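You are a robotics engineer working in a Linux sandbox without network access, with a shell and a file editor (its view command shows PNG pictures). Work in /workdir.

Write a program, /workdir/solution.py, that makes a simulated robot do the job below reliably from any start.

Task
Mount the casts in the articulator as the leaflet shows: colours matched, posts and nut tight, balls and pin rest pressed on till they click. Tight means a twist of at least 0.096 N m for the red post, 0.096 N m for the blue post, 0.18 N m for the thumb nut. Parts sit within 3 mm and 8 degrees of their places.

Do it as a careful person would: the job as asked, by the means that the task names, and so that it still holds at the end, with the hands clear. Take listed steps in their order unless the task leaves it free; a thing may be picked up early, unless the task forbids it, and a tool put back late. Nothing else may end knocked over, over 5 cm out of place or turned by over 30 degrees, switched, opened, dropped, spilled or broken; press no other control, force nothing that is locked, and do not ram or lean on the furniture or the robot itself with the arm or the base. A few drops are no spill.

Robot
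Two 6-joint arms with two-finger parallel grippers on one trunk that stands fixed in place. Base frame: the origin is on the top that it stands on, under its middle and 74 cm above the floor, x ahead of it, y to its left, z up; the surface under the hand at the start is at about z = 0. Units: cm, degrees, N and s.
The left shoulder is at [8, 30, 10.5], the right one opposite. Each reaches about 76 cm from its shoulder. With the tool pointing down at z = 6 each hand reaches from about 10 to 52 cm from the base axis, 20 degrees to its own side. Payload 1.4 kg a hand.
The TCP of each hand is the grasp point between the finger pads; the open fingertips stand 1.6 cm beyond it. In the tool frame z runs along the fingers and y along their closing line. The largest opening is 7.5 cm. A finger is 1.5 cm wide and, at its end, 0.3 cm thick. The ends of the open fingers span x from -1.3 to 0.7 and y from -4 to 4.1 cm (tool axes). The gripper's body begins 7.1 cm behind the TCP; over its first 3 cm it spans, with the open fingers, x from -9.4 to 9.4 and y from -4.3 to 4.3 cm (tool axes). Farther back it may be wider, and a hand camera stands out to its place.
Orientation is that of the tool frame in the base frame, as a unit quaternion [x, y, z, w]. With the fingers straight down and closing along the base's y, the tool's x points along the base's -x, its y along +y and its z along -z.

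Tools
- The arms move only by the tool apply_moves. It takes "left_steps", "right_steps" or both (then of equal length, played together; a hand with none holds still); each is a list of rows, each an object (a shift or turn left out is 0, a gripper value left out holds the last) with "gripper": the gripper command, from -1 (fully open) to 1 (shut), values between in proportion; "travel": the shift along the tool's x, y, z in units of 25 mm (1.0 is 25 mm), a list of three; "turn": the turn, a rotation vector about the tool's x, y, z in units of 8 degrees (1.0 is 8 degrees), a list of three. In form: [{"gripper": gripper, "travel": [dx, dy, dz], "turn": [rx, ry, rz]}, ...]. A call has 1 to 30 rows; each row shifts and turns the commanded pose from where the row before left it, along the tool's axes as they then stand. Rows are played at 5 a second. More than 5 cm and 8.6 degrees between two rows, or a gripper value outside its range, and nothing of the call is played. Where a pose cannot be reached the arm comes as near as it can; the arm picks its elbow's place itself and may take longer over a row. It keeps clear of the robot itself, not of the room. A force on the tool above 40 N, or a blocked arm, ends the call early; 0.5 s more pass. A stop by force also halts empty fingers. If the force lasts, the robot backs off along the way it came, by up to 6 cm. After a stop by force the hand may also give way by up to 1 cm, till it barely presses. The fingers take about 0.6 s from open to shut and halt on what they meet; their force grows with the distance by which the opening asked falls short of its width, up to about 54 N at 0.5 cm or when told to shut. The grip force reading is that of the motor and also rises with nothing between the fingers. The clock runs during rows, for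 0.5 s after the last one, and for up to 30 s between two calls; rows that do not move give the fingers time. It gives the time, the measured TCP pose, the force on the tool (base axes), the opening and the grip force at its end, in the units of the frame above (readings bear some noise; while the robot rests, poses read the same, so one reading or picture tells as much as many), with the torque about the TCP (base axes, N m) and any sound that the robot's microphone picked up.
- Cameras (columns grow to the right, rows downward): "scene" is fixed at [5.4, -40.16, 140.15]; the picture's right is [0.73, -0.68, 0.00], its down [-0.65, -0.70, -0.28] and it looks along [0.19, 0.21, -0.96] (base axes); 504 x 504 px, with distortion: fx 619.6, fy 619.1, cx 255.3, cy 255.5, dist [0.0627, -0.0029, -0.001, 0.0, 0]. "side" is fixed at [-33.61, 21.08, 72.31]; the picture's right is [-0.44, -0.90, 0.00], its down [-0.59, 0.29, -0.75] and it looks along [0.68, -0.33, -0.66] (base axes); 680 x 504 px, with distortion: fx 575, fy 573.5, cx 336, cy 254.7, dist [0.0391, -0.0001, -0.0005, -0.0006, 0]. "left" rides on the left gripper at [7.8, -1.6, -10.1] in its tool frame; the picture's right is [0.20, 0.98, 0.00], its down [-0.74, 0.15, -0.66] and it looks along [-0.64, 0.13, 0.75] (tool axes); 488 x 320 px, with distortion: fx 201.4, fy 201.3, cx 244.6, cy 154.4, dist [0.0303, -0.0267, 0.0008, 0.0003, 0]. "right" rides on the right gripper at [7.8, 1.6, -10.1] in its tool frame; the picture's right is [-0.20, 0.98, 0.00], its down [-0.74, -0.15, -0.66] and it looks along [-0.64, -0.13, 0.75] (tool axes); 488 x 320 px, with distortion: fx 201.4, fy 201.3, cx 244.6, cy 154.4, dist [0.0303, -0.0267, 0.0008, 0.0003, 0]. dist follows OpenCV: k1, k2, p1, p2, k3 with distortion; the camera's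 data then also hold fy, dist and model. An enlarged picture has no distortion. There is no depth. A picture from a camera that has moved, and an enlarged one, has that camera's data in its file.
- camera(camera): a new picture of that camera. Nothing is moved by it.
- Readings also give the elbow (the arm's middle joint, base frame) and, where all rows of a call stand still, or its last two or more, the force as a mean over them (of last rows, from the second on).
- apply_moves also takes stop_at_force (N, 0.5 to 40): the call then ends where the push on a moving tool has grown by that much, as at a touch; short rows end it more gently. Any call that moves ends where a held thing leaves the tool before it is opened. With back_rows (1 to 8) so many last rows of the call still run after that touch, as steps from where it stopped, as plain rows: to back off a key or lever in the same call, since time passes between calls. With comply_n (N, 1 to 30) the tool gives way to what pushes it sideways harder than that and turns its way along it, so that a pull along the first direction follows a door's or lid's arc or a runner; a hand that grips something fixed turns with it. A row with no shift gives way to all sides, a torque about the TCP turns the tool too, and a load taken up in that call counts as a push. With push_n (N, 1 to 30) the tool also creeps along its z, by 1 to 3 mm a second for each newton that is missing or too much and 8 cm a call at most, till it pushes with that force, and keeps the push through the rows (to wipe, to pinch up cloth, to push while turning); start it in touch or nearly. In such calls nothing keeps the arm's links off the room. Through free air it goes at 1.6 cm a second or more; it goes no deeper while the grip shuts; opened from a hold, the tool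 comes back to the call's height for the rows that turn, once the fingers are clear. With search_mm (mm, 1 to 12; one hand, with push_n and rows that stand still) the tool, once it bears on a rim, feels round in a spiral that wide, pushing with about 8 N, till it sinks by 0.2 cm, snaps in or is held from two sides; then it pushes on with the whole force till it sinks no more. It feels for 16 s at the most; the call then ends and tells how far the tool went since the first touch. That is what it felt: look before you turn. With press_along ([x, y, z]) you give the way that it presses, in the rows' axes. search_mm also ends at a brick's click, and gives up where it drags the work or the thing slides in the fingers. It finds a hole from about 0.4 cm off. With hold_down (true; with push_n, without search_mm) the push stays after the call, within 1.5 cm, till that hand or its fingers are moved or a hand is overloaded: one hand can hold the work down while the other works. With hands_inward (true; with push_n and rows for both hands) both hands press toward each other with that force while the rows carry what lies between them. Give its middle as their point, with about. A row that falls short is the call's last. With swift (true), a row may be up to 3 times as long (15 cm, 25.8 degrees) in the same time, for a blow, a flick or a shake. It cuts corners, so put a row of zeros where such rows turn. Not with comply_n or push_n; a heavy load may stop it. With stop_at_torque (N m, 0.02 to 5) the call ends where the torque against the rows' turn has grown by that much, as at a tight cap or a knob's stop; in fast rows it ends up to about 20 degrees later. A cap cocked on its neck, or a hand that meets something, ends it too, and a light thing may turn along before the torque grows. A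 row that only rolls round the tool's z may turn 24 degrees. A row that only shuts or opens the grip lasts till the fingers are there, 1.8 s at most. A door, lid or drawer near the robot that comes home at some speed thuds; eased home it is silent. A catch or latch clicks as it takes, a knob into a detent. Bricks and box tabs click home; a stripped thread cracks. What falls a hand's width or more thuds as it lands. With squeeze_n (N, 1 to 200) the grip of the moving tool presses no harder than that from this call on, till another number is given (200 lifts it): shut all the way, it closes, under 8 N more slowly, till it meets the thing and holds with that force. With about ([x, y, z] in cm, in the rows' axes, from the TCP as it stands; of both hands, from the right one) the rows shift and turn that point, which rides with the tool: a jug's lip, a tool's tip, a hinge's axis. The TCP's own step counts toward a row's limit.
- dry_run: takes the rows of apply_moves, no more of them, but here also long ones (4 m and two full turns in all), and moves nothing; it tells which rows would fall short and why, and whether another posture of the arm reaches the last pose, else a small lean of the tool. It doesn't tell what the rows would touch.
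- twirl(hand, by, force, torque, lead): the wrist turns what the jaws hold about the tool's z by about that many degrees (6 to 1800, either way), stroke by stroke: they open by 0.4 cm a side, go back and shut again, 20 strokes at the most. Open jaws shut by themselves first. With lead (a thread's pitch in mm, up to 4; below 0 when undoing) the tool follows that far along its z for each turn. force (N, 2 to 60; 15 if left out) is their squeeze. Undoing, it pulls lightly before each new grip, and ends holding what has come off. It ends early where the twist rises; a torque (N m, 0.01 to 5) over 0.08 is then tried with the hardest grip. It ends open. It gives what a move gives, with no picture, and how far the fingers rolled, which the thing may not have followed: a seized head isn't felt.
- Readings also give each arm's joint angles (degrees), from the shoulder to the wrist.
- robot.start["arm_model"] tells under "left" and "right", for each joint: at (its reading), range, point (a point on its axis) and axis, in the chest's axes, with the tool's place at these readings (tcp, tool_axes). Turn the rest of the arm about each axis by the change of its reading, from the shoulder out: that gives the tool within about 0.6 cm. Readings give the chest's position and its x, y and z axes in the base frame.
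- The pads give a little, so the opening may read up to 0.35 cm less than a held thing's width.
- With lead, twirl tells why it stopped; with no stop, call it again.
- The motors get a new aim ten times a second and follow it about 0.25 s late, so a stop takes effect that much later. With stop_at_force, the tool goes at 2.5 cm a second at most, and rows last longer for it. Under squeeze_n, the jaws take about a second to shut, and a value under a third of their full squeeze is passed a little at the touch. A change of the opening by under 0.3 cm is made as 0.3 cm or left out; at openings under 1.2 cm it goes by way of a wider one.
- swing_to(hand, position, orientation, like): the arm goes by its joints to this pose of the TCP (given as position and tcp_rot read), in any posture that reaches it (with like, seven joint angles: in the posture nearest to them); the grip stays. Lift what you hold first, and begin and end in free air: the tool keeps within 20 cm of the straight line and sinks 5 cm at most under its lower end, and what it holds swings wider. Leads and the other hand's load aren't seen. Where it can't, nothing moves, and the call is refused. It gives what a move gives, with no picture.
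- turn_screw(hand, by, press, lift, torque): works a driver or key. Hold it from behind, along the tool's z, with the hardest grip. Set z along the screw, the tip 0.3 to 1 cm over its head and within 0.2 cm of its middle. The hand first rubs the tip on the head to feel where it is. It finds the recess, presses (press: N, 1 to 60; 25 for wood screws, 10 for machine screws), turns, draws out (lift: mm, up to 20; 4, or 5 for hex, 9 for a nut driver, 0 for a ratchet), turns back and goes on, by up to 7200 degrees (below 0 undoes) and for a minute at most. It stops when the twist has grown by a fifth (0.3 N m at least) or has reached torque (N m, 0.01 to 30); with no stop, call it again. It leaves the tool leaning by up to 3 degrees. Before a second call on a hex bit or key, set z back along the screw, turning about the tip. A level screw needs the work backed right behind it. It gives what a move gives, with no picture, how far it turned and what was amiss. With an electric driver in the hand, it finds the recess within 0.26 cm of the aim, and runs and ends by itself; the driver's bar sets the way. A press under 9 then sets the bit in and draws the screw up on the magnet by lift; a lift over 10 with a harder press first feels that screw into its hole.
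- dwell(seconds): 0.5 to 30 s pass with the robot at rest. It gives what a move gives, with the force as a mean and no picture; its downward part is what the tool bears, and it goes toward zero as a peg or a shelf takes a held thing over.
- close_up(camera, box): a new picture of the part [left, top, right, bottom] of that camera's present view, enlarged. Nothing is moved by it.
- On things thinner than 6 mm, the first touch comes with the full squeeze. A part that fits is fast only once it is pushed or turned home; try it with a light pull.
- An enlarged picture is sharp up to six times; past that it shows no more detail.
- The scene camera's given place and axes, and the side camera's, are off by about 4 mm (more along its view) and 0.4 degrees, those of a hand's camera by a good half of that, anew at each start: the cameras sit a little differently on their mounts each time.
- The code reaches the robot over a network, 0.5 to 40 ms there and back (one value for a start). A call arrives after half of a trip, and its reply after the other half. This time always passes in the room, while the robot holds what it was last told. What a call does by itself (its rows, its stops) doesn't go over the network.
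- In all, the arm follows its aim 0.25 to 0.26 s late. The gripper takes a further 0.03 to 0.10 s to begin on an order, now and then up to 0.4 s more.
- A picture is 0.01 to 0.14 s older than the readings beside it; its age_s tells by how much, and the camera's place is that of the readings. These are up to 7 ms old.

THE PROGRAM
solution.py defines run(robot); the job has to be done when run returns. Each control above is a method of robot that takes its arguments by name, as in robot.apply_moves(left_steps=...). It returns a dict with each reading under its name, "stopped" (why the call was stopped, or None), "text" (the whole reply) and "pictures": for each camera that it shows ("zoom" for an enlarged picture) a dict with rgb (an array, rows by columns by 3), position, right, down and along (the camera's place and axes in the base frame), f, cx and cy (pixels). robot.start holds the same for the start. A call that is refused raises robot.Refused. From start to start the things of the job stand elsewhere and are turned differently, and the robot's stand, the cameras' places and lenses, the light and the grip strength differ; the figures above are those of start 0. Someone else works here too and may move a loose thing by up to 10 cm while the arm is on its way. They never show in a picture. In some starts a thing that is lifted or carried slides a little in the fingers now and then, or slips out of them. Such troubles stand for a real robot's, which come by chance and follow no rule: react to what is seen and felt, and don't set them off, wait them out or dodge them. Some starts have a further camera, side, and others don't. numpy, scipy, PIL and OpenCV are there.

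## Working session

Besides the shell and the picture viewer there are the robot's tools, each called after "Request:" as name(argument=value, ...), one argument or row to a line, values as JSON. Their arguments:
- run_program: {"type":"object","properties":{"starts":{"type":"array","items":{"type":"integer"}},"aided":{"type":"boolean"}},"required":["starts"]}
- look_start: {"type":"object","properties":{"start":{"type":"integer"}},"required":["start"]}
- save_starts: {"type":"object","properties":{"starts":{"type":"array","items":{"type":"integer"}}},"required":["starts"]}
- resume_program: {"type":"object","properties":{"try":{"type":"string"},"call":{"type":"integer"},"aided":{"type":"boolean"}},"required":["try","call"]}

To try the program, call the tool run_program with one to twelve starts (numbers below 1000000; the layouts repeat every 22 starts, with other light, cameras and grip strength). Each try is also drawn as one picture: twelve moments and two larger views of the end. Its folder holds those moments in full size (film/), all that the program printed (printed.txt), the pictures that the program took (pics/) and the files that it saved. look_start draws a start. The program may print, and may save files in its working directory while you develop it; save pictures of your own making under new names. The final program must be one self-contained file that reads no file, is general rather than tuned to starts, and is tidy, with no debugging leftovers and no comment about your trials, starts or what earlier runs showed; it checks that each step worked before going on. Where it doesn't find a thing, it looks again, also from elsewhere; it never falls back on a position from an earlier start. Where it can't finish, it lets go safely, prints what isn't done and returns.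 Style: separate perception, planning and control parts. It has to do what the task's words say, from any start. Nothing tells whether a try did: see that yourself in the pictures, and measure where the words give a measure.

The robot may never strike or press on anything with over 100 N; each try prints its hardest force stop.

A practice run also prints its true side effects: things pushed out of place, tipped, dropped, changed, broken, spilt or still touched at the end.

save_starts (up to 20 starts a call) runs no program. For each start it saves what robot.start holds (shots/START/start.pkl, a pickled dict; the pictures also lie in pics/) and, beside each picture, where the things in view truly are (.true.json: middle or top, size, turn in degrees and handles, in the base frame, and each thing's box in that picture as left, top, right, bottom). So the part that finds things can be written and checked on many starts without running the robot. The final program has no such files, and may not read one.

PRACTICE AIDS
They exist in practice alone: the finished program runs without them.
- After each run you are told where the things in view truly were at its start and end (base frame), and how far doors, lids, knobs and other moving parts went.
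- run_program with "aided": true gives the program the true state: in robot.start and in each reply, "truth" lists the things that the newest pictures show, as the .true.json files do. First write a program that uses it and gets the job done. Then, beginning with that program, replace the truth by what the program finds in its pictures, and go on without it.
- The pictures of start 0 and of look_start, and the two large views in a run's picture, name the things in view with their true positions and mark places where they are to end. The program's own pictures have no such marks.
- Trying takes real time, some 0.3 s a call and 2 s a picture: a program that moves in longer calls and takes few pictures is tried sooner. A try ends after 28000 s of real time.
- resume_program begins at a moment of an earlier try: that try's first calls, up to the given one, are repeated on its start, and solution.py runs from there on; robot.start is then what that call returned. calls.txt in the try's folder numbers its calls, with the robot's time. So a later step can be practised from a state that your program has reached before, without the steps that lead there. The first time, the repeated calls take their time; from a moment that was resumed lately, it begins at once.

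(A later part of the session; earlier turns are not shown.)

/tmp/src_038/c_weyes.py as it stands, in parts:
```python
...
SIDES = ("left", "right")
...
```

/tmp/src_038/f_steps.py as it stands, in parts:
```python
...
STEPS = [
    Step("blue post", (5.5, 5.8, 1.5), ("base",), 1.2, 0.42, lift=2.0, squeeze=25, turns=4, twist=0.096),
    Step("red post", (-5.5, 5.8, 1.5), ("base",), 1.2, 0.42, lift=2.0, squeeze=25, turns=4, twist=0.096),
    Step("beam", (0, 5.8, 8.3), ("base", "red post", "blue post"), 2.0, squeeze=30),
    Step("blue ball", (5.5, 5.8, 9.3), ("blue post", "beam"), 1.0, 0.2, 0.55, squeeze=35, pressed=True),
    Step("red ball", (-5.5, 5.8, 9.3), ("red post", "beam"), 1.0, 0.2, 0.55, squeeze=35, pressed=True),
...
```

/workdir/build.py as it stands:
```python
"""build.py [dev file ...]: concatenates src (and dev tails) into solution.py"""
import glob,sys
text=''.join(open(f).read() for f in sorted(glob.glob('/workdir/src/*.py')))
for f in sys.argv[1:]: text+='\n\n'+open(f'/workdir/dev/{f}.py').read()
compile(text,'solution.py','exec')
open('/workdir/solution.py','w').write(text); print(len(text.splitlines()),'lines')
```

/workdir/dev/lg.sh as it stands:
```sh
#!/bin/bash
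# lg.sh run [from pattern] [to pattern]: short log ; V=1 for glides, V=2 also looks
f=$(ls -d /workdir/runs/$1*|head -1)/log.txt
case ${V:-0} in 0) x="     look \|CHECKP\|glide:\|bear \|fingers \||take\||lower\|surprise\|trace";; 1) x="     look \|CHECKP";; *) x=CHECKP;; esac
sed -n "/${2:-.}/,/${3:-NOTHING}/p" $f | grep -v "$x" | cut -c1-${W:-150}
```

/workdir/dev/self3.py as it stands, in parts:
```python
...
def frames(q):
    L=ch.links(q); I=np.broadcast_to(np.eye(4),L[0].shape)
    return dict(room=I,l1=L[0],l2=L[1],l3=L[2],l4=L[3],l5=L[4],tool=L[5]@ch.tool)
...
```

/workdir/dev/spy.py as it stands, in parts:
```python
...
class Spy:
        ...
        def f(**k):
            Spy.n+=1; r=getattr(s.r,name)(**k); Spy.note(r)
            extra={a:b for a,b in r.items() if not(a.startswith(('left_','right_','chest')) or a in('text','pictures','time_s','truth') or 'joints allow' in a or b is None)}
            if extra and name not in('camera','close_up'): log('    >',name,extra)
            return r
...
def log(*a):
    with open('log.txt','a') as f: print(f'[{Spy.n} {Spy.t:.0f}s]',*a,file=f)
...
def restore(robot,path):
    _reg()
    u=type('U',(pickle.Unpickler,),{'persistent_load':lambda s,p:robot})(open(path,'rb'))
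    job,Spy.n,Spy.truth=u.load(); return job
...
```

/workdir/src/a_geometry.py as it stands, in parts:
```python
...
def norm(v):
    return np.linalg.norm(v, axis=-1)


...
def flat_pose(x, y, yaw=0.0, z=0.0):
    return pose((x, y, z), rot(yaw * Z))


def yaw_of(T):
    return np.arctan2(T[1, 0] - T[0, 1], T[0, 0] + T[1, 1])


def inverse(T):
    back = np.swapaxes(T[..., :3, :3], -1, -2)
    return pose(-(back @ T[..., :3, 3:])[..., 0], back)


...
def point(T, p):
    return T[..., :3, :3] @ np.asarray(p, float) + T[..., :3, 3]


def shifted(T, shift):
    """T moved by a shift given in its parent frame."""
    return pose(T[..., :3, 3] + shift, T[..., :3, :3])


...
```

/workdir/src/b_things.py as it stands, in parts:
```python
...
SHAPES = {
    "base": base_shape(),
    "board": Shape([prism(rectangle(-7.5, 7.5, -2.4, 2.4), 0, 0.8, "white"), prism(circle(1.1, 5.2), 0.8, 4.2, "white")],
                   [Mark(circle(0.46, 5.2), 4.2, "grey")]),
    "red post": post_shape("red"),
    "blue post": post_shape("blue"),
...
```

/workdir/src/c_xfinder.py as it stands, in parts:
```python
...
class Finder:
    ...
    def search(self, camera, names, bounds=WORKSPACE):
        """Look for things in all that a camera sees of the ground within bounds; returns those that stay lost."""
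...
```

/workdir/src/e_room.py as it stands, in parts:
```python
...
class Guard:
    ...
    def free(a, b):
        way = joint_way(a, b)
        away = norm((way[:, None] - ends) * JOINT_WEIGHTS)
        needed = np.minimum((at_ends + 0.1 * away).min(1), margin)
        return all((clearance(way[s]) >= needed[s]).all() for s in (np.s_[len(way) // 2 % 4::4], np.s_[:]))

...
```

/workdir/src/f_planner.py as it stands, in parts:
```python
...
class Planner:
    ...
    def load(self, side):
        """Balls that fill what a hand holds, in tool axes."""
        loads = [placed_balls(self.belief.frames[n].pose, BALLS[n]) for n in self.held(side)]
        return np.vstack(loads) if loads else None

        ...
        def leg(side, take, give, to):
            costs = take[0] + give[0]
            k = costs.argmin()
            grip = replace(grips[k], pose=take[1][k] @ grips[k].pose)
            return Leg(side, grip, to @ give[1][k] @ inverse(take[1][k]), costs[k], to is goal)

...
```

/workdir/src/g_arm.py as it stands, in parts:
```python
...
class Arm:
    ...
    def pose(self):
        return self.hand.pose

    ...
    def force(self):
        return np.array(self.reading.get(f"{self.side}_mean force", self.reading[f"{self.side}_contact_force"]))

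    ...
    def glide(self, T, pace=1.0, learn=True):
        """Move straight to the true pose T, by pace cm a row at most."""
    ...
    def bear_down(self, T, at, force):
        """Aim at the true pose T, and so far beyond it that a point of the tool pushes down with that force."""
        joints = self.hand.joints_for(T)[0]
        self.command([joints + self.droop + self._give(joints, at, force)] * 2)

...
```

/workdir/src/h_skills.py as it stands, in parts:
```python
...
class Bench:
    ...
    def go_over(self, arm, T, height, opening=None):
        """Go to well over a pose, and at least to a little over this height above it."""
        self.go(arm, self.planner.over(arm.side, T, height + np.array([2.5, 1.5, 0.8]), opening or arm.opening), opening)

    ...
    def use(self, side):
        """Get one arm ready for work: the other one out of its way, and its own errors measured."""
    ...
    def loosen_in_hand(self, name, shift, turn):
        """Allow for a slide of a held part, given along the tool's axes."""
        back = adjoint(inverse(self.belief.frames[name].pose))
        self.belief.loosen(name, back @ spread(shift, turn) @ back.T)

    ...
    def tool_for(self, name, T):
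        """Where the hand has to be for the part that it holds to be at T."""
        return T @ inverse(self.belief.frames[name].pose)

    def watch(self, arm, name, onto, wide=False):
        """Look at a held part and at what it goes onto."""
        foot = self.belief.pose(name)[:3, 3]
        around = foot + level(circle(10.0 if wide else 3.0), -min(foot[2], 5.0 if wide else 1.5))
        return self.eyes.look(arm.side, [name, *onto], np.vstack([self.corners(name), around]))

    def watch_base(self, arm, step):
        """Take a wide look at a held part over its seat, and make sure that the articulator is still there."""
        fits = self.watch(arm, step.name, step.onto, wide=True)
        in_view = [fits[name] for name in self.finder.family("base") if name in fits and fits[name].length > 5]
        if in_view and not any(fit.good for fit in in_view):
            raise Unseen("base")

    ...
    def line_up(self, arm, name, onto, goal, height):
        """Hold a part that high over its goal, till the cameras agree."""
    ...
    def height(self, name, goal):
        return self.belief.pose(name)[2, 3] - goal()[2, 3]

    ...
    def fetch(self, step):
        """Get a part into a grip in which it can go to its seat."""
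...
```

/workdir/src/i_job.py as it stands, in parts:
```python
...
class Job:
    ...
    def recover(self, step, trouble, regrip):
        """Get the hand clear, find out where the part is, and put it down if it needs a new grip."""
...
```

```bash
cd /workdir && V=1 W=150 dev/lg.sh 040_start21 "^.406 " "^.440 " | head -20; echo; V=1 W=150 dev/lg.sh 045_start181 "^.734 " "^.790 " | head -34; echo;  V=1 W=150 dev/lg.sh 045_start187 "^.533 " "^.590 " | head -30
```

```text
[406 568s]    in hand [-0.06  0.    0.01 -0.26  0.08 -0.4 ]
[406 568s] |||lower left green plate .
[409 577s]      surprise green plate as left sees it 138
[409 577s]      surprise green plate as left sees it 34
[414 580s]      surprise green plate as left sees it 135
[423 585s]    = green plate: true xy [ 0.03 -0.02] z [2.0, 3.6] yaw 1 tilt 0 | belief [ 0.   -0.03  0.88] yaw -0.1 tilt 0.1
[424 586s]    glide: miss [0.02 0.01 0.26] F [0.  0.6 1. ] (1.5, 0)
[426 587s]    glide: miss [ 0.01 -0.04  0.47] F [ 0.1 -1.   2.4] (1.5, 0)
[427 587s]    sank to 0.33 [-0. -0.  0.] 1.5 0
[428 588s]    glide: miss [ 0.04 -0.06 -0.01] F [-1.   2.2 -2.9] (2.1, 0)
[431 589s]    = green plate: true xy [ 0.03 -0.02] z [1.9, 3.5] yaw 1 tilt 1 | belief [-0.01  0.05  0.84] yaw 0.3 tilt 0.5
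[432 590s]    glide: miss [ 0.05 -0.01  0.33] F [ 0.3 -0.6  2.5] (1.5, 0)
[433 590s]    sank to 0.44 [-0.06  0.06  0.  ] 1.5 0
[434 591s]    glide: miss [ 0.01 -0.03 -0.07] F [-0.1 -1.1 -2.2] (2.0, 0)
[437 592s]    = green plate: true xy [-0.1  -0.08] z [1.9, 3.6] yaw 0 tilt 0 | belief [-0.12 -0.03  0.91] yaw -0.0 tilt 0.2
[438 594s]    glide: miss [0.06 0.04 0.36] F [ 0.7 -0.9  3. ] (1.5, 0)
[439 594s]    sank to 0.47 [-0.09 -0.06  0.  ] 1.5 0
[440 594s]    glide: miss [ 0.    0.02 -0.07] F [-2.1  1.5 -3.1] (1.9, 0)

[734 777s]    in hand [ 0.35 -0.04  0.06 -0.29  0.7  -1.03]
[734 777s] |||lower left pin rest .
[743 788s]    = pin rest: true xy [-0.26  0.09] z [2.2, 3.4] yaw 117 tilt 1 | belief [0.06 0.01 1.05] yaw 33.2 tilt 0.3
[744 789s]    glide: miss [-0.17 -0.01  0.25] F [-1.2 -0.1  3.4] (1.6, 2)
[746 790s]    glide: miss [-0.16  0.    0.48] F [ 0.2 -0.9  4.1] (1.6, 1)
[747 790s]    sank to 0.45 [-0. -0.  0.] 1.6 1
[748 791s]    glide: miss [ 0.02 -0.02  0.15] F [-0.4  0.6 -2.9] (2.4, 0)
[765 801s]    = pin rest: true xy [-0.34  0.21] z [2.2, 3.4] yaw 117 tilt 1 | belief [-0.03  0.11  1.07] yaw 32.7 tilt 0.3
[766 803s]    glide: miss [ 0.22 -0.19  0.54] F [ 0.7 -1.1 10. ] (1.4, 20)
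[767 803s]    sank to 0.75 [-0. -0.  0.] 1.4 20
[768 805s]    glide: miss [-0.16  0.13 -0.22] F [ 1.  -3.2 -2.6] (1.4, 20)
[773 807s]    = pin rest: true xy [-0.26  0.09] z [1.4, 3.9] yaw 116 tilt 20 | belief [-0.03 -0.05  0.91] yaw 32.7 tilt 0.1
[774 810s]    glide: miss [-0.16  0.09  0.32] F [-1.7 -0.1  5.5] (1.5, 6)
[775 810s]      surprise pin rest as left sees it 32
[775 810s]    sank to 0.57 [-0. -0.  0.] 1.5 6
[776 810s]    glide: miss [-0.05  0.07 -0.25] F [-0.3 -0.7 -2.9] (1.7, 6)
[789 818s]    = pin rest: true xy [-0.26  0.09] z [2.1, 3.4] yaw 117 tilt 2 | belief [-0.02 -0.03  1.02] yaw 32.8 tilt 0.1
[790 819s]    glide: miss [-0.01 -0.01  0.46] F [ 0.3 -0.5  7.7] (1.4, 16)

[533 693s]      surprise wax bite as left sees it 22
[533 693s]    in hand [ 0.04  0.04  0.   -0.29 -0.12 -0.33]
[533 693s] |||lower left wax bite .
[540 698s]    = wax bite: true xy [ 0.18 -0.13] z [6.3, 7.5] yaw -1 tilt 1 | belief [0.1  0.02 0.8 ] yaw 0.2 tilt 0.2
[541 701s]    glide: miss [-0.05  0.02  0.32] F [ 1.4 -2.1  3.4] (5.9, 1)
[542 701s]    sank to 0.35 [-0. -0.  0.] 5.9 1
[543 704s]    glide: miss [-0.04  0.01  0.05] F [-1.  -0.6 -2.8] (6.4, 1)
[546 704s]    = wax bite: true xy [ 0.21 -0.23] z [6.3, 7.6] yaw -1 tilt 1 | belief [0.08 0.02 0.92] yaw -0.1 tilt 0.3
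[547 708s]    glide: miss [-0.05  0.03  0.38] F [ 0.8 -1.6  4.5] (5.8, 3)
[548 708s]    sank to 0.38 [ 0.06 -0.    0.  ] 5.8 3
[549 710s]    glide: miss [-0.06  0.1  -0.08] F [-3.   1.3 -3.3] (6.1, 3)
[554 712s]    = wax bite: true xy [ 0.11 -0.25] z [6.1, 7.5] yaw -1 tilt 3 | belief [ 0.   -0.1   0.81] yaw 0.1 tilt 0.1
[555 715s]    glide: miss [-0.08 -0.04  0.39] F [ 4.8 -1.   7. ] (5.7, 4)
[556 715s]    sank to 0.39 [ 0.06 -0.09  0.  ] 5.7 4
[557 718s]    glide: miss [-0.1   0.02 -0.03] F [-3.3  2.9 -1.7] (6.2, 4)
[561 719s]    = wax bite: true xy [ 0.21 -0.23] z [6.2, 7.6] yaw -1 tilt 4 | belief [ 0.1  -0.02  0.85] yaw 0.0 tilt 0.1
[562 722s]    glide: miss [-0.04 -0.02  0.37] F [ 2.3 -1.4  6.8] (5.7, 4)
[563 722s]    sank to 0.36 [ 0.12 -0.    0.  ] 5.7 4
[564 724s]    glide: miss [-0.03  0.04  0.19] F [-2.7  1.2 -2.7] (6.4, 4)
[568 726s]    = wax bite: true xy [ 0.37 -0.08] z [6.0, 7.4] yaw -1 tilt 4 | belief [0.23 0.1  0.69] yaw 0.2 tilt 0.2
[569 729s]    glide: miss [-0.01 -0.07  0.37] F [ 1.3 -1.6  4.1] (5.7, 3)
[570 729s]    sank to 0.37 [-0.    0.12  0.  ] 5.7 3
[571 731s]    glide: miss [-0.17  0.07 -0.04] F [ 1.6 -0.7 -1.9] (6.2, 3)
[574 732s]    = wax bite: true xy [ 0.42 -0.27] z [6.3, 7.6] yaw -1 tilt 2 | belief [ 0.2  -0.07  0.89] yaw 0.1 tilt 0.5
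[575 735s]    glide: miss [-0.06 -0.04  0.37] F [ 1.2 -0.8  4.9] (5.8, 3)
[576 735s]    sank to 0.38 [0.09 0.12 0.  ] 5.8 3
[577 737s]    glide: miss [-0.04 -0.01  0.14] F [-5.5  2.3 -2.3] (6.4, 3)
[580 738s]    = wax bite: true xy [ 0.15 -0.03] z [6.1, 7.5] yaw -2 tilt 2 | belief [0.02 0.19 0.82] yaw 0.1 tilt 0.1
[581 741s]    glide: miss [ 0.01 -0.    0.33] F [ 1.3 -0.8  4.2] (5.8, 2)
[582 741s]    sank to 0.34 [-0.15 -0.03  0.  ] 5.8 2
```

```bash
cd /workdir && cat > dev/t62.py <<'EOF'
"""belief minus truth at first line-up, per part"""
import sys,glob,re,numpy as np,collections
seat={'blue post':1.5,'red post':1.5,'beam':8.3,'blue ball':9.3,'red ball':9.3,'green plate':1.5,'pin rest':1.5,'lower cast':2.5,'wax bite':5.8,'upper cast':6.4,'orange plate':10.15,'upper arm':10.85,'incisal pin':2.7,'thumb nut':12.05}
D=collections.defaultdict(list); F=collections.defaultdict(list)
for run in sorted(sum((glob.glob(f'/workdir/runs/{r}*_start*') for r in sys.argv[1].split(',')),[])):
    try: L=open(run+'/log.txt').read().split('\n')
    except OSError: continue
    want=None; seen=set()
    for l in L:
        m=re.search(r'\|lower (\w+) (.*) \.',l)
        if m and m[2] not in seen: want=m[2]; seen.add(want)
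        m=re.search(r'= (.*): true xy \[(.*?)\] z \[(.*?), (.*?)\].*tilt (\S+) \| belief \[(.*?)\] yaw \S+ tilt (\S+)',l)
        if m and m[1]==want:
            t=np.array(m[2].split(),float); b=np.array(m[6].split(),float)
            D[want].append((*(b[:2]-t),b[2]+seat[want],(float(m[3])+float(m[4]))/2,float(m[4])-float(m[3]),float(m[5]))); want=None
        m2=re.search(r'DONE (.*) cpu',l)
        if m2: last=m2[1]
        elif m and 'last' in dir() and m[1]==last: F[last].append((float(m[3]),float(m[4]),float(m[6].split()[2]))); last=None
for n,v in D.items():
    v=np.array(v); f=np.array(F[n]); h=np.median(f[:,1]-f[:,0]); 
    mid=np.median((f[:,0]+f[:,1])/2)
    dz=v[:,2]-(v[:,3]-mid+seat[n])
    print(f'{n:13s} n{len(v)} xy mean',v[:,:2].mean(0).round(2),'sd',v[:,:2].std(0).round(2),'dz mean %.2f sd %.2f'%(dz.mean(),dz.std()),'range %.2f %.2f'%(dz.min(),dz.max()),'final lo %.2f'%np.median(f[:,0]))
EOF
python3 dev/t62.py 038,040,045
```

```text
blue post     n27 xy mean [-0.01  0.01] sd [0.07 0.07] dz mean 0.02 sd 0.05 range -0.04 0.21 final lo 1.50
red post      n27 xy mean [0.01 0.02] sd [0.06 0.06] dz mean 0.01 sd 0.06 range -0.08 0.22 final lo 1.50
beam          n26 xy mean [ 0.01 -0.  ] sd [0.06 0.04] dz mean 0.01 sd 0.07 range -0.15 0.25 final lo 8.30
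blue ball     n24 xy mean [0.02 0.02] sd [0.09 0.08] dz mean 0.00 sd 0.07 range -0.17 0.19 final lo 9.30
red ball      n21 xy mean [-0.01 -0.01] sd [0.04 0.07] dz mean -0.01 sd 0.06 range -0.14 0.12 final lo 9.30
green plate   n21 xy mean [ 0.01 -0.01] sd [0.05 0.04] dz mean 0.02 sd 0.09 range -0.07 0.38 final lo 1.50
pin rest      n21 xy mean [ 0.01 -0.03] sd [0.1  0.06] dz mean 0.04 sd 0.09 range -0.09 0.35 final lo 1.50
lower cast    n21 xy mean [-0.01 -0.  ] sd [0.04 0.09] dz mean 0.05 sd 0.07 range -0.08 0.20 final lo 2.50
wax bite      n19 xy mean [ 0.02 -0.03] sd [0.06 0.19] dz mean 0.17 sd 0.09 range 0.03 0.39 final lo 5.80
upper cast    n18 xy mean [0.01 0.01] sd [0.08 0.06] dz mean 0.09 sd 0.04 range 0.00 0.16 final lo 6.40
orange plate  n18 xy mean [-0.02 -0.01] sd [0.05 0.05] dz mean 0.03 sd 0.03 range -0.04 0.11 final lo 10.10
upper arm     n18 xy mean [0.01 0.03] sd [0.04 0.06] dz mean 0.02 sd 0.06 range -0.09 0.10 final lo 10.80
incisal pin   n18 xy mean [-0.01  0.02] sd [0.06 0.09] dz mean 0.05 sd 0.04 range -0.02 0.11 final lo 2.70
thumb nut     n18 xy mean [-0.   -0.01] sd [0.05 0.09] dz mean 0.03 sd 0.06 range -0.09 0.17 final lo 12.00
```

```bash
cd /workdir && cat > dev/t63.py <<'EOF'
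"""true centre of held parts in the believed tool frame, over the looks"""
import sys,glob
src=''.join(open(f).read() for f in sorted(glob.glob('/workdir/src/*.py')))+open('/workdir/dev/spy.py').read()
exec(compile(src,'sol','exec'))
for run in sorted(sum((glob.glob(f'/workdir/runs/{r}*') for r in sys.argv[1].split(',')),[])):
    last=None; free={}
    for f in sorted(glob.glob(run+'/looks/*.pkl')):
        d=pickle.load(open(f,'rb')); b=pickle.loads(d['state'])[0]
        held=[n for n in SHAPES if b.frames[n].parent in SIDES]
        for n in d['names']:
            if n in d['truth'] and n not in held: free[n]=(np.array(d['truth'][n]['centre']),point(b.pose(n),SHAPES[n].centre))
        if not held or held[0] not in d['names'] or held[0] not in d['truth'] or d['camera']=='scene':
            if not held: last=None
            continue
        n=held[0]; H=b.pose(b.frames[n].parent)
        if last is None or last[0]!=n:
            if n not in free: continue
            off=free[n][0]-free[n][1]; last=[n,point(b.frames[n].pose,SHAPES[n].centre),0]; first=last[1]
        t=point(inverse(H),np.array(d['truth'][n]['centre'])-off)
        after=point(b.frames[d['camera']+' camera'].pose@d['after'][n],SHAPES[n].centre)
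        if last[2]<3 and norm(t-last[1])>.33:
            print(run.split('/')[-1],f[-8:-4],n,'look',last[2],'true slide(tool)',t-last[1],'world',H[:3,:3]@(t-last[1]),'believed',after-first,'tilt',d['truth'][n]['tilt'])
        last[1]=t; last[2]+=1
EOF
cd dev && time python3 t63.py 045,040 2>&1 | cut -c1-200 | head -70
```

```text
040_start0 0270 blue ball look 1 true slide(tool) [-0.35  0.18 -0.05] world [-0.17 -0.36  0.04] believed [-0.11 -0.02 -0.05] tilt 88
040_start0 0297 blue ball look 1 true slide(tool) [-0.23 -0.15 -0.2 ] world [-0.3   0.15 -0.08] believed [-0.01 -0.06  0.  ] tilt 1
040_start0 0500 wax bite look 1 true slide(tool) [-0.4  -0.02  0.13] world [ 0.33  0.26 -0.06] believed [-0.05 -0.02 -0.06] tilt 0
040_start11 0273 blue ball look 1 true slide(tool) [ 0.11 -0.42 -0.3 ] world [0.36 0.31 0.24] believed [ 0.   -0.16 -0.03] tilt 1
040_start11 0350 red ball look 1 true slide(tool) [ 0.06  0.06 -0.32] world [ 0.18 -0.18  0.21] believed [-0.05 -0.03 -0.03] tilt 2
040_start13 0317 blue ball look 1 true slide(tool) [ 0.07 -0.35 -0.01] world [-0.25  0.25  0.07] believed [ 0.06 -0.05  0.02] tilt 2
040_start13 0540 lower cast look 2 true slide(tool) [-0.03  0.35 -0.04] world [0.03 0.34 0.06] believed [-0.03  0.07 -0.04] tilt 1
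040_start17 0315 blue ball look 1 true slide(tool) [-0.57  0.07  0.35] world [ 0.53 -0.39 -0.15] believed [ 0.28 -0.04 -0.04] tilt 76
040_start17 0598 wax bite look 1 true slide(tool) [0.14 0.46 0.02] world [-0.2   0.44 -0.09] believed [-0.06 -0.05 -0.09] tilt 1
040_start17 0642 upper cast look 1 true slide(tool) [ 0.26 -0.31 -0.09] world [-0.27 -0.3   0.09] believed [ 0.03 -0.05  0.03] tilt 1
040_start17 0733 upper arm look 1 true slide(tool) [-0.22 -0.26 -0.03] world [ 0.25 -0.22  0.1 ] believed [-0.02  0.21  0.  ] tilt 1
040_start18 0283 beam look 1 true slide(tool) [0.23 0.16 0.19] world [ 0.02  0.28 -0.19] believed [-0.01  0.03 -0.01] tilt 1
040_start18 0506 pin rest look 1 true slide(tool) [1.05 0.85 0.52] world [-1.43 -0.23  0.06] believed [-0.01 -0.02  0.  ] tilt 0
040_start18 0508 pin rest look 2 true slide(tool) [-1.05 -0.74 -0.56] world [ 1.36  0.32 -0.03] believed [ 0.   -0.01 -0.  ] tilt 1
040_start18 0614 wax bite look 1 true slide(tool) [-0.28 -0.62 -0.02] world [ 0.57 -0.38 -0.05] believed [-0.39  0.03 -0.34] tilt 2
040_start20 0508 red ball look 0 true slide(tool) [-0.07 -0.37  0.02] world [ 0.34  0.16 -0.04] believed [-0.03 -0.33 -0.01] tilt 90
040_start21 0321 red ball look 1 true slide(tool) [-0.3   0.14 -0.01] world [-0.26  0.21  0.03] believed [-0.13 -0.05  0.14] tilt 90
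040_start21 0409 green plate look 1 true slide(tool) [0.14 0.16 0.38] world [ 0.32  0.14 -0.26] believed [0.24 0.05 0.19] tilt 2
040_start21 0970 pin rest look 1 true slide(tool) [-0.23 -0.45 -0.09] world [-0.13 -0.45  0.21] believed [-0.07  0.01 -0.03] tilt 1
040_start21 1065 wax bite look 1 true slide(tool) [-0.23 -0.12  0.37] world [-0.01 -0.31 -0.33] believed [-0.01 -0.05  0.17] tilt 7
040_start25 0290 blue ball look 0 true slide(tool) [ 0.41 -0.07  0.32] world [-0.04 -0.11 -0.51] believed [ 0.32 -0.1   0.22] tilt 90
040_start25 0292 blue ball look 1 true slide(tool) [-0.65 -0.11  0.56] world [-0.73 -0.45  0.01] believed [ 0.31 -0.1   0.2 ] tilt 88
040_start25 0427 red ball look 0 true slide(tool) [ 0.05 -0.2   0.28] world [-0.   -0.21 -0.28] believed [ 0.04 -0.24 -0.04] tilt 90
040_start25 0429 red ball look 1 true slide(tool) [0.04 0.37 0.05] world [ 0.31 -0.21  0.02] believed [ 0.02 -0.24 -0.02] tilt 2
040_start25 0693 wax bite look 1 true slide(tool) [-0.29  0.17 -0.09] world [ 0.09 -0.34  0.03] believed [ 0.01 -0.05 -0.07] tilt 1
040_start25 0730 upper cast look 1 true slide(tool) [-0.32 -0.09 -0.05] world [-0.16 -0.29  0.05] believed [-0.04  0.07  0.01] tilt 2
040_start27 0352 red ball look 1 true slide(tool) [-0.3  -0.02 -0.18] world [ 0.32 -0.03  0.13] believed [0.   0.03 0.05] tilt 89
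040_start27 0577 wax bite look 1 true slide(tool) [-0.13 -0.21  0.23] world [-0.17 -0.26 -0.13] believed [-0.1   0.06 -0.11] tilt 1
040_start27 0606 upper cast look 1 true slide(tool) [-0.02  0.32  0.09] world [ 0.32  0.02 -0.08] believed [-0.06  0.05 -0.01] tilt 1
045_start176 0260 blue ball look 1 true slide(tool) [-0.3  -0.13 -0.08] world [-0.12 -0.31  0.07] believed [-0.03  0.03 -0.01] tilt 89
045_start177 0323 blue ball look 1 true slide(tool) [-0.44 -0.26  0.31] world [-0.27 -0.43  0.31] believed [-0.   -0.18 -0.01] tilt 0
045_start179 0260 beam look 1 true slide(tool) [ 0.28 -0.18 -0.2 ] world [-0.35 -0.1   0.14] believed [-0.09 -0.13  0.01] tilt 0
045_start179 0311 blue ball look 1 true slide(tool) [-0.01 -0.44  0.22] world [-0.42  0.2  -0.16] believed [ 0.02 -0.01 -0.02] tilt 89
045_start180 0343 red ball look 1 true slide(tool) [ 0.02 -0.57 -0.5 ] world [-0.08 -0.74  0.16] believed [-0.1  -0.12  0.11] tilt 4
045_start180 0348 red ball look 2 true slide(tool) [0.02 0.26 0.43] world [-0.1   0.48 -0.09] believed [-0.11 -0.15  0.17] tilt 5
045_start181 0316 red ball look 1 true slide(tool) [-0.64 -0.3   0.25] world [0.48 0.27 0.51] believed [-0.1  -0.24 -0.07] tilt 1
045_start181 0734 pin rest look 0 true slide(tool) [-0.04  0.03  0.42] world [ 0.03  0.05 -0.42] believed [ 0.19 -0.09  0.07] tilt 1
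045_start181 1055 wax bite look 0 true slide(tool) [ 0.61 -0.24  1.32] world [ 0.13 -0.24 -1.45] believed [0.   0.01 0.02] tilt 1
045_start181 1231 upper arm look 1 true slide(tool) [ 0.28 -0.06  0.19] world [-0.09  0.14 -0.3 ] believed [ 0.21 -0.18  0.1 ] tilt 1
045_start187 0353 red ball look 1 true slide(tool) [-0.09  0.23 -0.23] world [ 0.34 -0.    0.04] believed [ 0.02 -0.1   0.  ] tilt 1
045_start187 0505 lower cast look 1 true slide(tool) [-0.29  0.2   0.05] world [0.33 0.11 0.05] believed [-0.01  0.01 -0.  ] tilt 1
045_start187 0817 upper arm look 0 true slide(tool) [0.08 0.04 0.72] world [ 0.    0.06 -0.72] believed [0.17 0.08 0.5 ] tilt 0
045_start190 0306 red ball look 1 true slide(tool) [ 0.42 -0.03  0.04] world [ 0.08 -0.24  0.34] believed [ 0.03  0.09 -0.  ] tilt 3
045_start194 0300 blue ball look 1 true slide(tool) [-0.09 -0.13 -0.34] world [0.35 0.05 0.12] believed [-0.04 -0.06 -0.01] tilt 1
045_start194 0490 pin rest look 1 true slide(tool) [0.24 0.39 0.28] world [-0.52  0.03 -0.12] believed [-0.03  0.05 -0.01] tilt 0
045_start194 0492 pin rest look 2 true slide(tool) [-0.7  -0.5  -0.51] world [0.96 0.26 0.09] believed [-0.02  0.07 -0.  ] tilt 0
real	0m25.723s
user	0m5.515s
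sys	0m2.741s
```

```bash
cd /workdir
grep -a CHECKPOINT runs/045_start181/log.txt | head -6; grep -a CHECKPOINT runs/040_start20/log.txt | head -6; cat > dev/x8.py <<'EOF'
def run(robot):
    n=int(os.getcwd().split('start')[-1].split('_')[0])
    job=restore(Spy(robot),{181:'/workdir/runs/045_start181/cp_4.pkl'}[n]); B=job.bench; step=STEPS[len(job.done)]; name=step.name
    try:
        try: B.fetch(step)
        except Trouble as e: job.recover(step,e,False); B.fetch(step)
        arm=B.use(B.leg.side); turn=flat_pose(0,0,yaw_of(inverse(B.seat(step))@B.leg.goal)); goal=lambda: B.seat(step)@turn
        B.go_over(arm,B.tool_for(name,goal()),step.entry); B.watch_base(arm,step)
        arm.glide(B.tool_for(name,shifted(goal(),(step.entry+.7)*Z))); B.watch_base(arm,step)
        log('tool z',arm.pose[:3,2])
        for aside in [(0,0),(.12,0),(-.12,0),(0,.12),(0,-.12),(.2,0),(-.2,0),(0,.2),(0,-.2),(0,0),(.3,0),(0,.3),(0,0)]:
            aside=np.r_[aside,0]
            B.line_up(arm,name,step.onto,lambda:shifted(goal(),aside),step.entry+.3)
            at=B.belief.frames[name].pose[:3,3]; T=B.tool_for(name,shifted(goal(),aside+(step.entry-.2)*Z)); out=[]
            arm.glide(T,.3,learn=False)
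            for f in (0,2,4,6,8):
                if f: arm.bear_down(T,at,f)
                B.loosen_in_hand(name,.02,.5); B.watch(arm,name,step.onto); t=Spy.truth[name]
                out.append(f"{f}N h{B.height(name,goal):.2f} ({t['foot_top_z'][0]},{t['tilt']}) F{arm.force[2]:.0f}")
                if B.height(name,goal)<.55: break
            log('PUSH',aside[:2],' | '.join(out),'xy',(B.belief.pose(name)[:3,3]-goal()[:3,3])[:2],arm.reading.get('heard'))
            arm.glide(shifted(arm.pose,(step.entry+.5-B.height(name,goal))*Z),.3,learn=False)
    except Exception: log('CRASH',traceback.format_exc())
EOF
python3 build.py spy tr x8
```

```text
[24 46s] CHECKPOINT 0 call 24
[128 232s] CHECKPOINT 1 call 128
[218 386s] CHECKPOINT 2 call 218
[246 410s] CHECKPOINT 3 call 246
[289 452s] CHECKPOINT 4 call 289
[668 712s] CHECKPOINT 5 call 668
[28 46s] CHECKPOINT 0 call 28
[138 242s] CHECKPOINT 1 call 138
[240 413s] CHECKPOINT 2 call 240
[275 444s] CHECKPOINT 3 call 275
[491 605s] CHECKPOINT 4 call 491
[535 652s] CHECKPOINT 5 call 535
3188 lines
```

Request:
resume_program(
  try="045_start181",
  call=289,
  aided=true,
)

```text
start 181: the program ran to its end; ended at 650 s after 269 calls; force stops 0; side effects: wj red ball is still touched; picture: runs/046_start181/film.png
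truly, at the start (base frame, cm): articulator base middle [24.0, 13.1, 1.4], turned -169.0 degrees; cross beam middle [46.6, 25.9, 0.5], turned -120.0 degrees; green mounting plate middle [11.3, 0.9, 0.8], turned -116.0 degrees; lower cast middle [8.1, -8.5, 1.9], turned -129.0 degrees; wax bite middle [22.2, -31.8, 0.5], turned -152.0 degrees; upper cast middle [17.9, -14.5, 2.2], turned -108.0 degrees; orange mounting plate middle [27.6, -7.9, 1.5], turned -69.0 degrees; upper arm middle [67.0, 22.7, 0.8], turned -166.0 degrees; incisal pin middle [34.2, 24.5, 7.0], turned -124.0 degrees; red post middle [40.0, 33.0, 5.2], turned -124.0 degrees; red hinge ball middle [0.6, -15.1, 0.9], turned -180.0 degrees; blue post middle [37.1, 28.6, 5.2], turned -124.0 degrees; blue hinge ball middle [28.0, 30.5, 0.9], turned -111.0 degrees; pin rest middle [36.5, 43.1, 0.6], turned 10.0 degrees; thumb nut middle [41.2, 4.2, 0.8], turned 50.0 degrees; parts board middle [37.1, 28.6, 2.1], turned -124.0 degrees
truly, at the end (base frame, cm): articulator base middle [23.9, 13.1, 1.4], turned -169.0 degrees; cross beam middle [25.1, 6.8, 8.8], turned -169.0 degrees; green mounting plate middle [11.3, 0.9, 0.8], turned -116.0 degrees; lower cast middle [8.1, -8.5, 1.9], turned -129.0 degrees; wax bite middle [22.2, -31.8, 0.5], turned -152.0 degrees; upper cast middle [17.9, -14.5, 2.2], turned -108.0 degrees; orange mounting plate middle [27.6, -7.9, 1.5], turned -69.0 degrees; upper arm middle [67.0, 22.7, 0.8], turned -166.0 degrees; incisal pin middle [34.2, 24.5, 7.0], turned -124.0 degrees; red post middle [30.5, 7.8, 5.9], turned -168.0 degrees; red hinge ball middle [30.5, 7.8, 12.0], turned -77.0 degrees; blue post middle [19.7, 5.8, 5.9], turned -170.0 degrees; blue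 hinge ball middle [19.7, 5.8, 10.6], turned 164.0 degrees; pin rest middle [36.5, 43.1, 0.6], turned 10.0 degrees; thumb nut middle [41.2, 4.2, 0.8], turned 50.0 degrees; putty base tub middle [18.4, -48.1, 3.8], turned -125.0 degrees
```

```bash
cd /workdir && grep -a "PUSH\|CRASH\|TROUBLE\|tool z\|plan\|= red" runs/046_start181/log.txt | cut -c1-230
```

```text
[289 452s]    plan leg(right grip(tilt -90) [19.09 -6.91  0.89] c3.4 relay) -14.999999999999998
[297 468s] |||TROUBLE in sight : the red ball lies otherwise than was thought @ ['sight']
[300 473s]    plan leg(right grip(tilt -80) [19.09 -6.91  0.89] c4.9 relay) -14.999999999999998
[321 497s]    plan leg(left grip(tilt -60) [30.44  7.84  9.31] c5.2 last) -14.999999999999998
[338 518s] tool z [ 0.75 -0.42 -0.5 ]
[343 521s]    = red ball: true xy [-0.14  0.15] z [10.6, 13.3] yaw 92 tilt 4 | belief [-0.08 -0.01  1.31] yaw 139.4 tilt 0.8
[351 526s] PUSH [0 0] 0N h0.85 (10.1,3) F1 | 2N h0.68 (9.9,3) F2 | 4N h0.64 (9.9,3) F1 | 6N h0.46 (9.7,4) F4 xy [-0.11  0.03] None
[360 532s]    = red ball: true xy [-0.14  0.15] z [10.5, 13.2] yaw 92 tilt 3 | belief [-0.11  0.01  1.23] yaw 139.4 tilt 0.3
[370 537s] PUSH [0.12 0.  ] 0N h0.89 (10.1,3) F5 | 2N h0.83 (10.1,3) F3 | 4N h0.81 (10.1,3) F5 | 6N h0.68 (9.9,3) F4 | 8N h0.15 (9.4,3) F2 xy [-0.11  0.05] None
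[378 543s]    = red ball: true xy [0.05 0.11] z [10.5, 13.1] yaw 91 tilt 3 | belief [ 0.11 -0.05  1.19] yaw 139.1 tilt 0.3
[386 547s] PUSH [-0.12  0.  ] 0N h0.80 (10.1,2) F3 | 2N h0.73 (10.0,3) F1 | 4N h0.59 (9.8,3) F3 | 6N h0.31 (9.5,3) F-0 xy [-0.17  0.06] None
[394 552s]    = red ball: true xy [0.03 0.01] z [10.5, 13.2] yaw 92 tilt 2 | belief [ 0.03 -0.13  1.3 ] yaw 139.4 tilt 0.3
[400 556s] PUSH [0.   0.12] 0N h0.77 (10.0,3) F0 | 2N h0.67 (9.9,3) F-1 | 4N h0.51 (9.8,3) F2 xy [-0.08  0.05] None
[407 560s]    = red ball: true xy [0.07 0.21] z [10.4, 13.1] yaw 92 tilt 3 | belief [0.04 0.08 1.18] yaw 139.7 tilt 0.3
[415 564s] PUSH [ 0.   -0.12] 0N h0.93 (10.2,2) F2 | 2N h0.77 (10.0,3) F2 | 4N h0.56 (9.8,3) F2 | 6N h0.23 (9.5,3) F4 xy [-0.12  0.04] None
[421 568s]    = red ball: true xy [-0.14  0.15] z [10.5, 13.2] yaw 92 tilt 3 | belief [-0.16  0.    1.27] yaw 139.5 tilt 0.2
[431 574s] PUSH [0.2 0. ] 0N h0.97 (10.2,2) F4 | 2N h0.91 (10.2,2) F5 | 4N h0.86 (10.1,3) F5 | 6N h0.84 (10.1,2) F7 | 8N h0.84 (10.1,2) F8 xy [ 0.09 -0.02] None
[441 580s]    = red ball: true xy [ 0.13 -0.01] z [10.5, 13.2] yaw 92 tilt 3 | belief [ 0.18 -0.08  1.29] yaw 139.6 tilt 0.1
[451 586s] PUSH [-0.2  0. ] 0N h0.92 (10.2,2) F1 | 2N h0.86 (10.1,2) F2 | 4N h0.84 (10.1,2) F2 | 6N h0.84 (10.1,2) F6 | 8N h0.80 (10.1,2) F7 xy [-0.13  0.04] None
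[459 590s]    = red ball: true xy [-0.08 -0.07] z [10.5, 13.2] yaw 92 tilt 3 | belief [-0.07 -0.21  1.29] yaw 139.4 tilt 0.2
[465 594s] PUSH [0.  0.2] 0N h0.88 (10.1,2) F4 | 2N h0.81 (10.1,2) F-2 | 4N h0.52 (9.8,3) F0 xy [-0.1   0.06] None
[478 602s]    = red ball: true xy [-0.03  0.23] z [10.5, 13.2] yaw 92 tilt 2 | belief [-0.01  0.14  1.29] yaw 139.5 tilt 0.2
[486 606s] PUSH [ 0.  -0.2] 0N h0.95 (10.2,2) F4 | 2N h0.94 (10.2,2) F4 | 4N h0.61 (9.9,3) F2 | 6N h0.16 (9.4,3) F2 xy [-0.12  0.05] None
[494 612s]    = red ball: true xy [0.05 0.11] z [10.5, 13.2] yaw 91 tilt 3 | belief [0.05 0.04 1.24] yaw 139.1 tilt 0.4
[502 616s] PUSH [0 0] 0N h0.82 (10.1,2) F2 | 2N h0.61 (9.9,3) F2 | 4N h0.56 (9.8,3) F2 | 6N h0.43 (9.7,3) F3 xy [-0.07  0.03] None
[512 622s]    = red ball: true xy [-0.46  0.11] z [10.7, 13.3] yaw 92 tilt 2 | belief [-0.37  0.02  1.42] yaw 139.5 tilt 0.3
[522 628s] PUSH [0.3 0. ] 0N h1.00 (10.2,2) F3 | 2N h0.99 (10.2,2) F4 | 4N h0.98 (10.2,2) F3 | 6N h0.98 (10.2,2) F7 | 8N h0.98 (10.2,2) F6 xy [ 0.26 -0.18] None
[533 634s]    = red ball: true xy [-0.01 -0.18] z [10.5, 13.1] yaw 92 tilt 3 | belief [-0.   -0.29  1.23] yaw 139.2 tilt 0.4
[543 640s] PUSH [0.  0.3] 0N h0.87 (10.1,3) F3 | 2N h0.86 (10.1,3) F2 | 4N h0.86 (10.1,3) F2 | 6N h0.84 (10.1,3) F4 | 8N h0.82 (10.1,2) F5 xy [-0.06  0.07] None
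[551 645s]    = red ball: true xy [-0.05  0.13] z [10.5, 13.2] yaw 92 tilt 3 | belief [0.   0.03 1.29] yaw 139.1 tilt 0.1
[557 648s] PUSH [0 0] 0N h0.78 (10.0,3) F0 | 2N h0.62 (9.9,3) F1 | 4N h0.53 (9.8,3) F2 xy [-0.05  0.04] None
```

```bash
cd /workdir
grep -aho "'heard': '[^']*'" runs/04[05]*/log.txt | sort | uniq -c; V=1 W=210 dev/lg.sh 045_start176 "DONE beam" | grep -v "at truth\|surprise\|stops so far': [0-9]}" | head -70
```

```text
     43 'heard': 'snap'
[243 406s] DONE beam cpu 54 00:31
[243 406s]    = beam: true xy [-0.06  0.06] z [8.3, 9.3] yaw 1 tilt 0 | belief [0.03 0.01 0.  ] yaw 0.1 tilt 0.2
[243 406s] do blue ball
[244 406s]    plan leg(left grip(tilt 90) [33.71  6.    0.89] c0.9 relay) -14.999999999999998
[245 412s] ||take left blue ball grip(tilt 90)
[255 421s]   truth blue ball [12.9, 23.7, 0.9] yaw 106.0 tilt 90 [0.0, 1.8] belief [12.66 23.42  1.11] yaw 107.0 tilt 89.8
[256 422s]    fingers 2.5 31.8 {'squeeze_n': 35}
[258 423s]    in hand [-0.16 -0.02 -0.16  1.2  -0.46  0.96]
[258 423s] |||set_down left blue ball .
[263 431s]    glide: miss [-0.   -0.02  0.3 ] F [ 0.8 -0.2  4.3] (-0.3, 89)
[264 432s]    glide: miss [0.01 0.01 0.61] F [-0.6 -1.   4.9] (-0.3, 89)
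[264 432s]   truth blue ball [35.2, 6.1, 0.9] yaw 92.0 tilt 89 [-0.3, 2.2] belief [35.05  5.92  0.93] yaw -30.1 tilt 89.8
[265 433s]    fingers 3.91 0.1 {}
[267 434s]   truth blue ball [35.1, 6.1, 0.9] yaw 90.0 tilt 90 [-0.3, 2.1] belief [34.98  5.91  0.89] yaw -29.7 tilt 90.0
[267 434s]    plan leg(left grip(tilt -100) [35.   31.71  0.89] c2.8 relay) -14.999999999999998
[267 434s] ||take left blue ball grip(tilt -100)
[275 444s]   truth blue ball [35.1, 6.1, 0.9] yaw 90.0 tilt 90 [-0.3, 2.1] belief [34.99  5.91  0.89] yaw -29.6 tilt 90.0
[276 445s]    fingers 1.75 32.2 {'squeeze_n': 35}
[278 446s]    in hand [-0.16 -0.03 -0.08  0.19 -0.74  0.4 ]
[278 446s] |||set_down left blue ball .
[282 452s]    glide: miss [ 0.02 -0.12  0.25] F [1.  0.  3.9] (-0.3, 91)
[283 453s]    glide: miss [ 0.01 -0.11  0.58] F [ 1.3 -0.7  7.7] (-0.3, 91)
[283 453s]   truth blue ball [35.1, 32.9, 0.9] yaw 178.0 tilt 91 [-0.3, 2.1] belief [34.99 32.83  0.92] yaw 59.8 tilt 90.3
[284 454s]    fingers 3.13 0.2 {}
[286 455s]   truth blue ball [34.9, 32.9, 0.9] yaw 180.0 tilt 90 [-0.3, 2.1] belief [34.73 32.8   0.89] yaw 59.9 tilt 90.0
[286 455s]    plan leg(left grip(tilt -70) [ 19.7  -14.55   9.3 ] c4.5 last) -14.999999999999998
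[286 455s] ||take left blue ball grip(tilt -70)
[303 472s]   truth blue ball [34.9, 32.9, 0.9] yaw 180.0 tilt 90 [-0.3, 2.1] belief [34.74 32.77  0.89] yaw 59.6 tilt 90.0
[304 473s]    fingers 0.86 31.8 {'squeeze_n': 35}
[304 473s] |||TROUBLE in take : the fingers missed the blue ball @ ['take']
[304 473s] |recover blue ball the fingers missed the blue ball
[305 474s]    astray 48.41 -8.38 90.0
[306 475s]    fingers 2.23 0.0 {}
[308 476s]    plan leg(left grip(tilt -60) [ 19.71 -14.53   9.3 ] c4.5 last) -14.999999999999998
[308 476s] ||take left blue ball grip(tilt -60)
[321 490s]     > apply_moves {'stopped': 'stopped in row 3 (left hand): the force on the tool passed its limit at 44 N (the readings are from after the stop); the commanded pose is now the measured one', 'stops
[321 490s] |||||TROUBLE in glide : the left arm was stopped in row 3 (left hand): the force on the tool passed its limit at 44 N (the readings are from after the stop); the commanded pose is now the measured on
[321 490s] |recover blue ball the left arm was stopped in row 3 (left hand): the force on the tool passed its limit at 44 N (the readings are from after the stop); the commanded pose is now the measured one
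[322 491s]     > dwell {'stops so far': '1, the hardest at 44 N'}
[322 491s]    astray 48.61 -8.78 89.8
[323 492s]     > apply_moves {'stops so far': '1, the hardest at 44 N'}
[323 492s]    fingers 4.36 0.0 {}
[324 493s]     > apply_moves {'stops so far': '1, the hardest at 44 N'}
[325 493s]    plan leg(left grip(tilt -70) [ 19.71 -14.53   9.3 ] c6.7 last) -14.999999999999998
[325 493s] ||take left blue ball grip(tilt -70)
[326 494s]     > swing_to {'stops so far': '1, the hardest at 44 N'}
[327 497s]     > apply_moves {'stops so far': '1, the hardest at 44 N'}
[329 499s]     > apply_moves {'stops so far': '1, the hardest at 44 N'}
[331 500s]     > apply_moves {'stops so far': '1, the hardest at 44 N'}
[333 501s]     > apply_moves {'stops so far': '1, the hardest at 44 N'}
[334 502s]     > apply_moves {'stops so far': '1, the hardest at 44 N'}
[335 503s]     > apply_moves {'stops so far': '1, the hardest at 44 N'}
[336 504s]     > apply_moves {'stops so far': '1, the hardest at 44 N'}
[337 504s]     > apply_moves {'stops so far': '1, the hardest at 44 N'}
[339 505s]     > apply_moves {'stops so far': '1, the hardest at 44 N'}
[340 506s]     > apply_moves {'stops so far': '1, the hardest at 44 N'}
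[341 507s]     > apply_moves {'stops so far': '1, the hardest at 44 N'}
[342 507s]     > apply_moves {'stops so far': '1, the hardest at 44 N'}
[343 508s]     > apply_moves {'stopped': 'stopped in row 1 (left hand): the force on the tool passed its limit at 41 N (the readings are from after the stop); the commanded pose is now the measured one', 'stops
[343 508s] |||||TROUBLE in glide : the left arm was stopped in row 1 (left hand): the force on the tool passed its limit at 41 N (the readings are from after the stop); the commanded pose is now the measured on
[343 508s] |recover blue ball the left arm was stopped in row 1 (left hand): the force on the tool passed its limit at 41 N (the readings are from after the stop); the commanded pose is now the measured one
[344 509s]     > dwell {'stops so far': '2, the hardest at 44 N'}
[344 509s]    astray 48.65 -8.47 89.2
[345 510s]     > apply_moves {'stops so far': '2, the hardest at 44 N'}
[345 510s]    fingers 4.37 0.0 {}
[346 511s]     > apply_moves {'stops so far': '2, the hardest at 44 N'}
[347 511s]    plan leg(left grip(tilt -60) [ 19.71 -14.53   9.3 ] c5.2 last) -14.999999999999998
[347 511s] ||take left blue ball grip(tilt -60)
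[348 513s]     > swing_to {'stopped': 'stopped (left hand): the force on the tool passed its limit at 40 N (the readings are from after the stop); the commanded pose is now the measured one', 'stops so far': '3
[349 515s]     > apply_moves {'stops so far': '3, the hardest at 44 N'}
```

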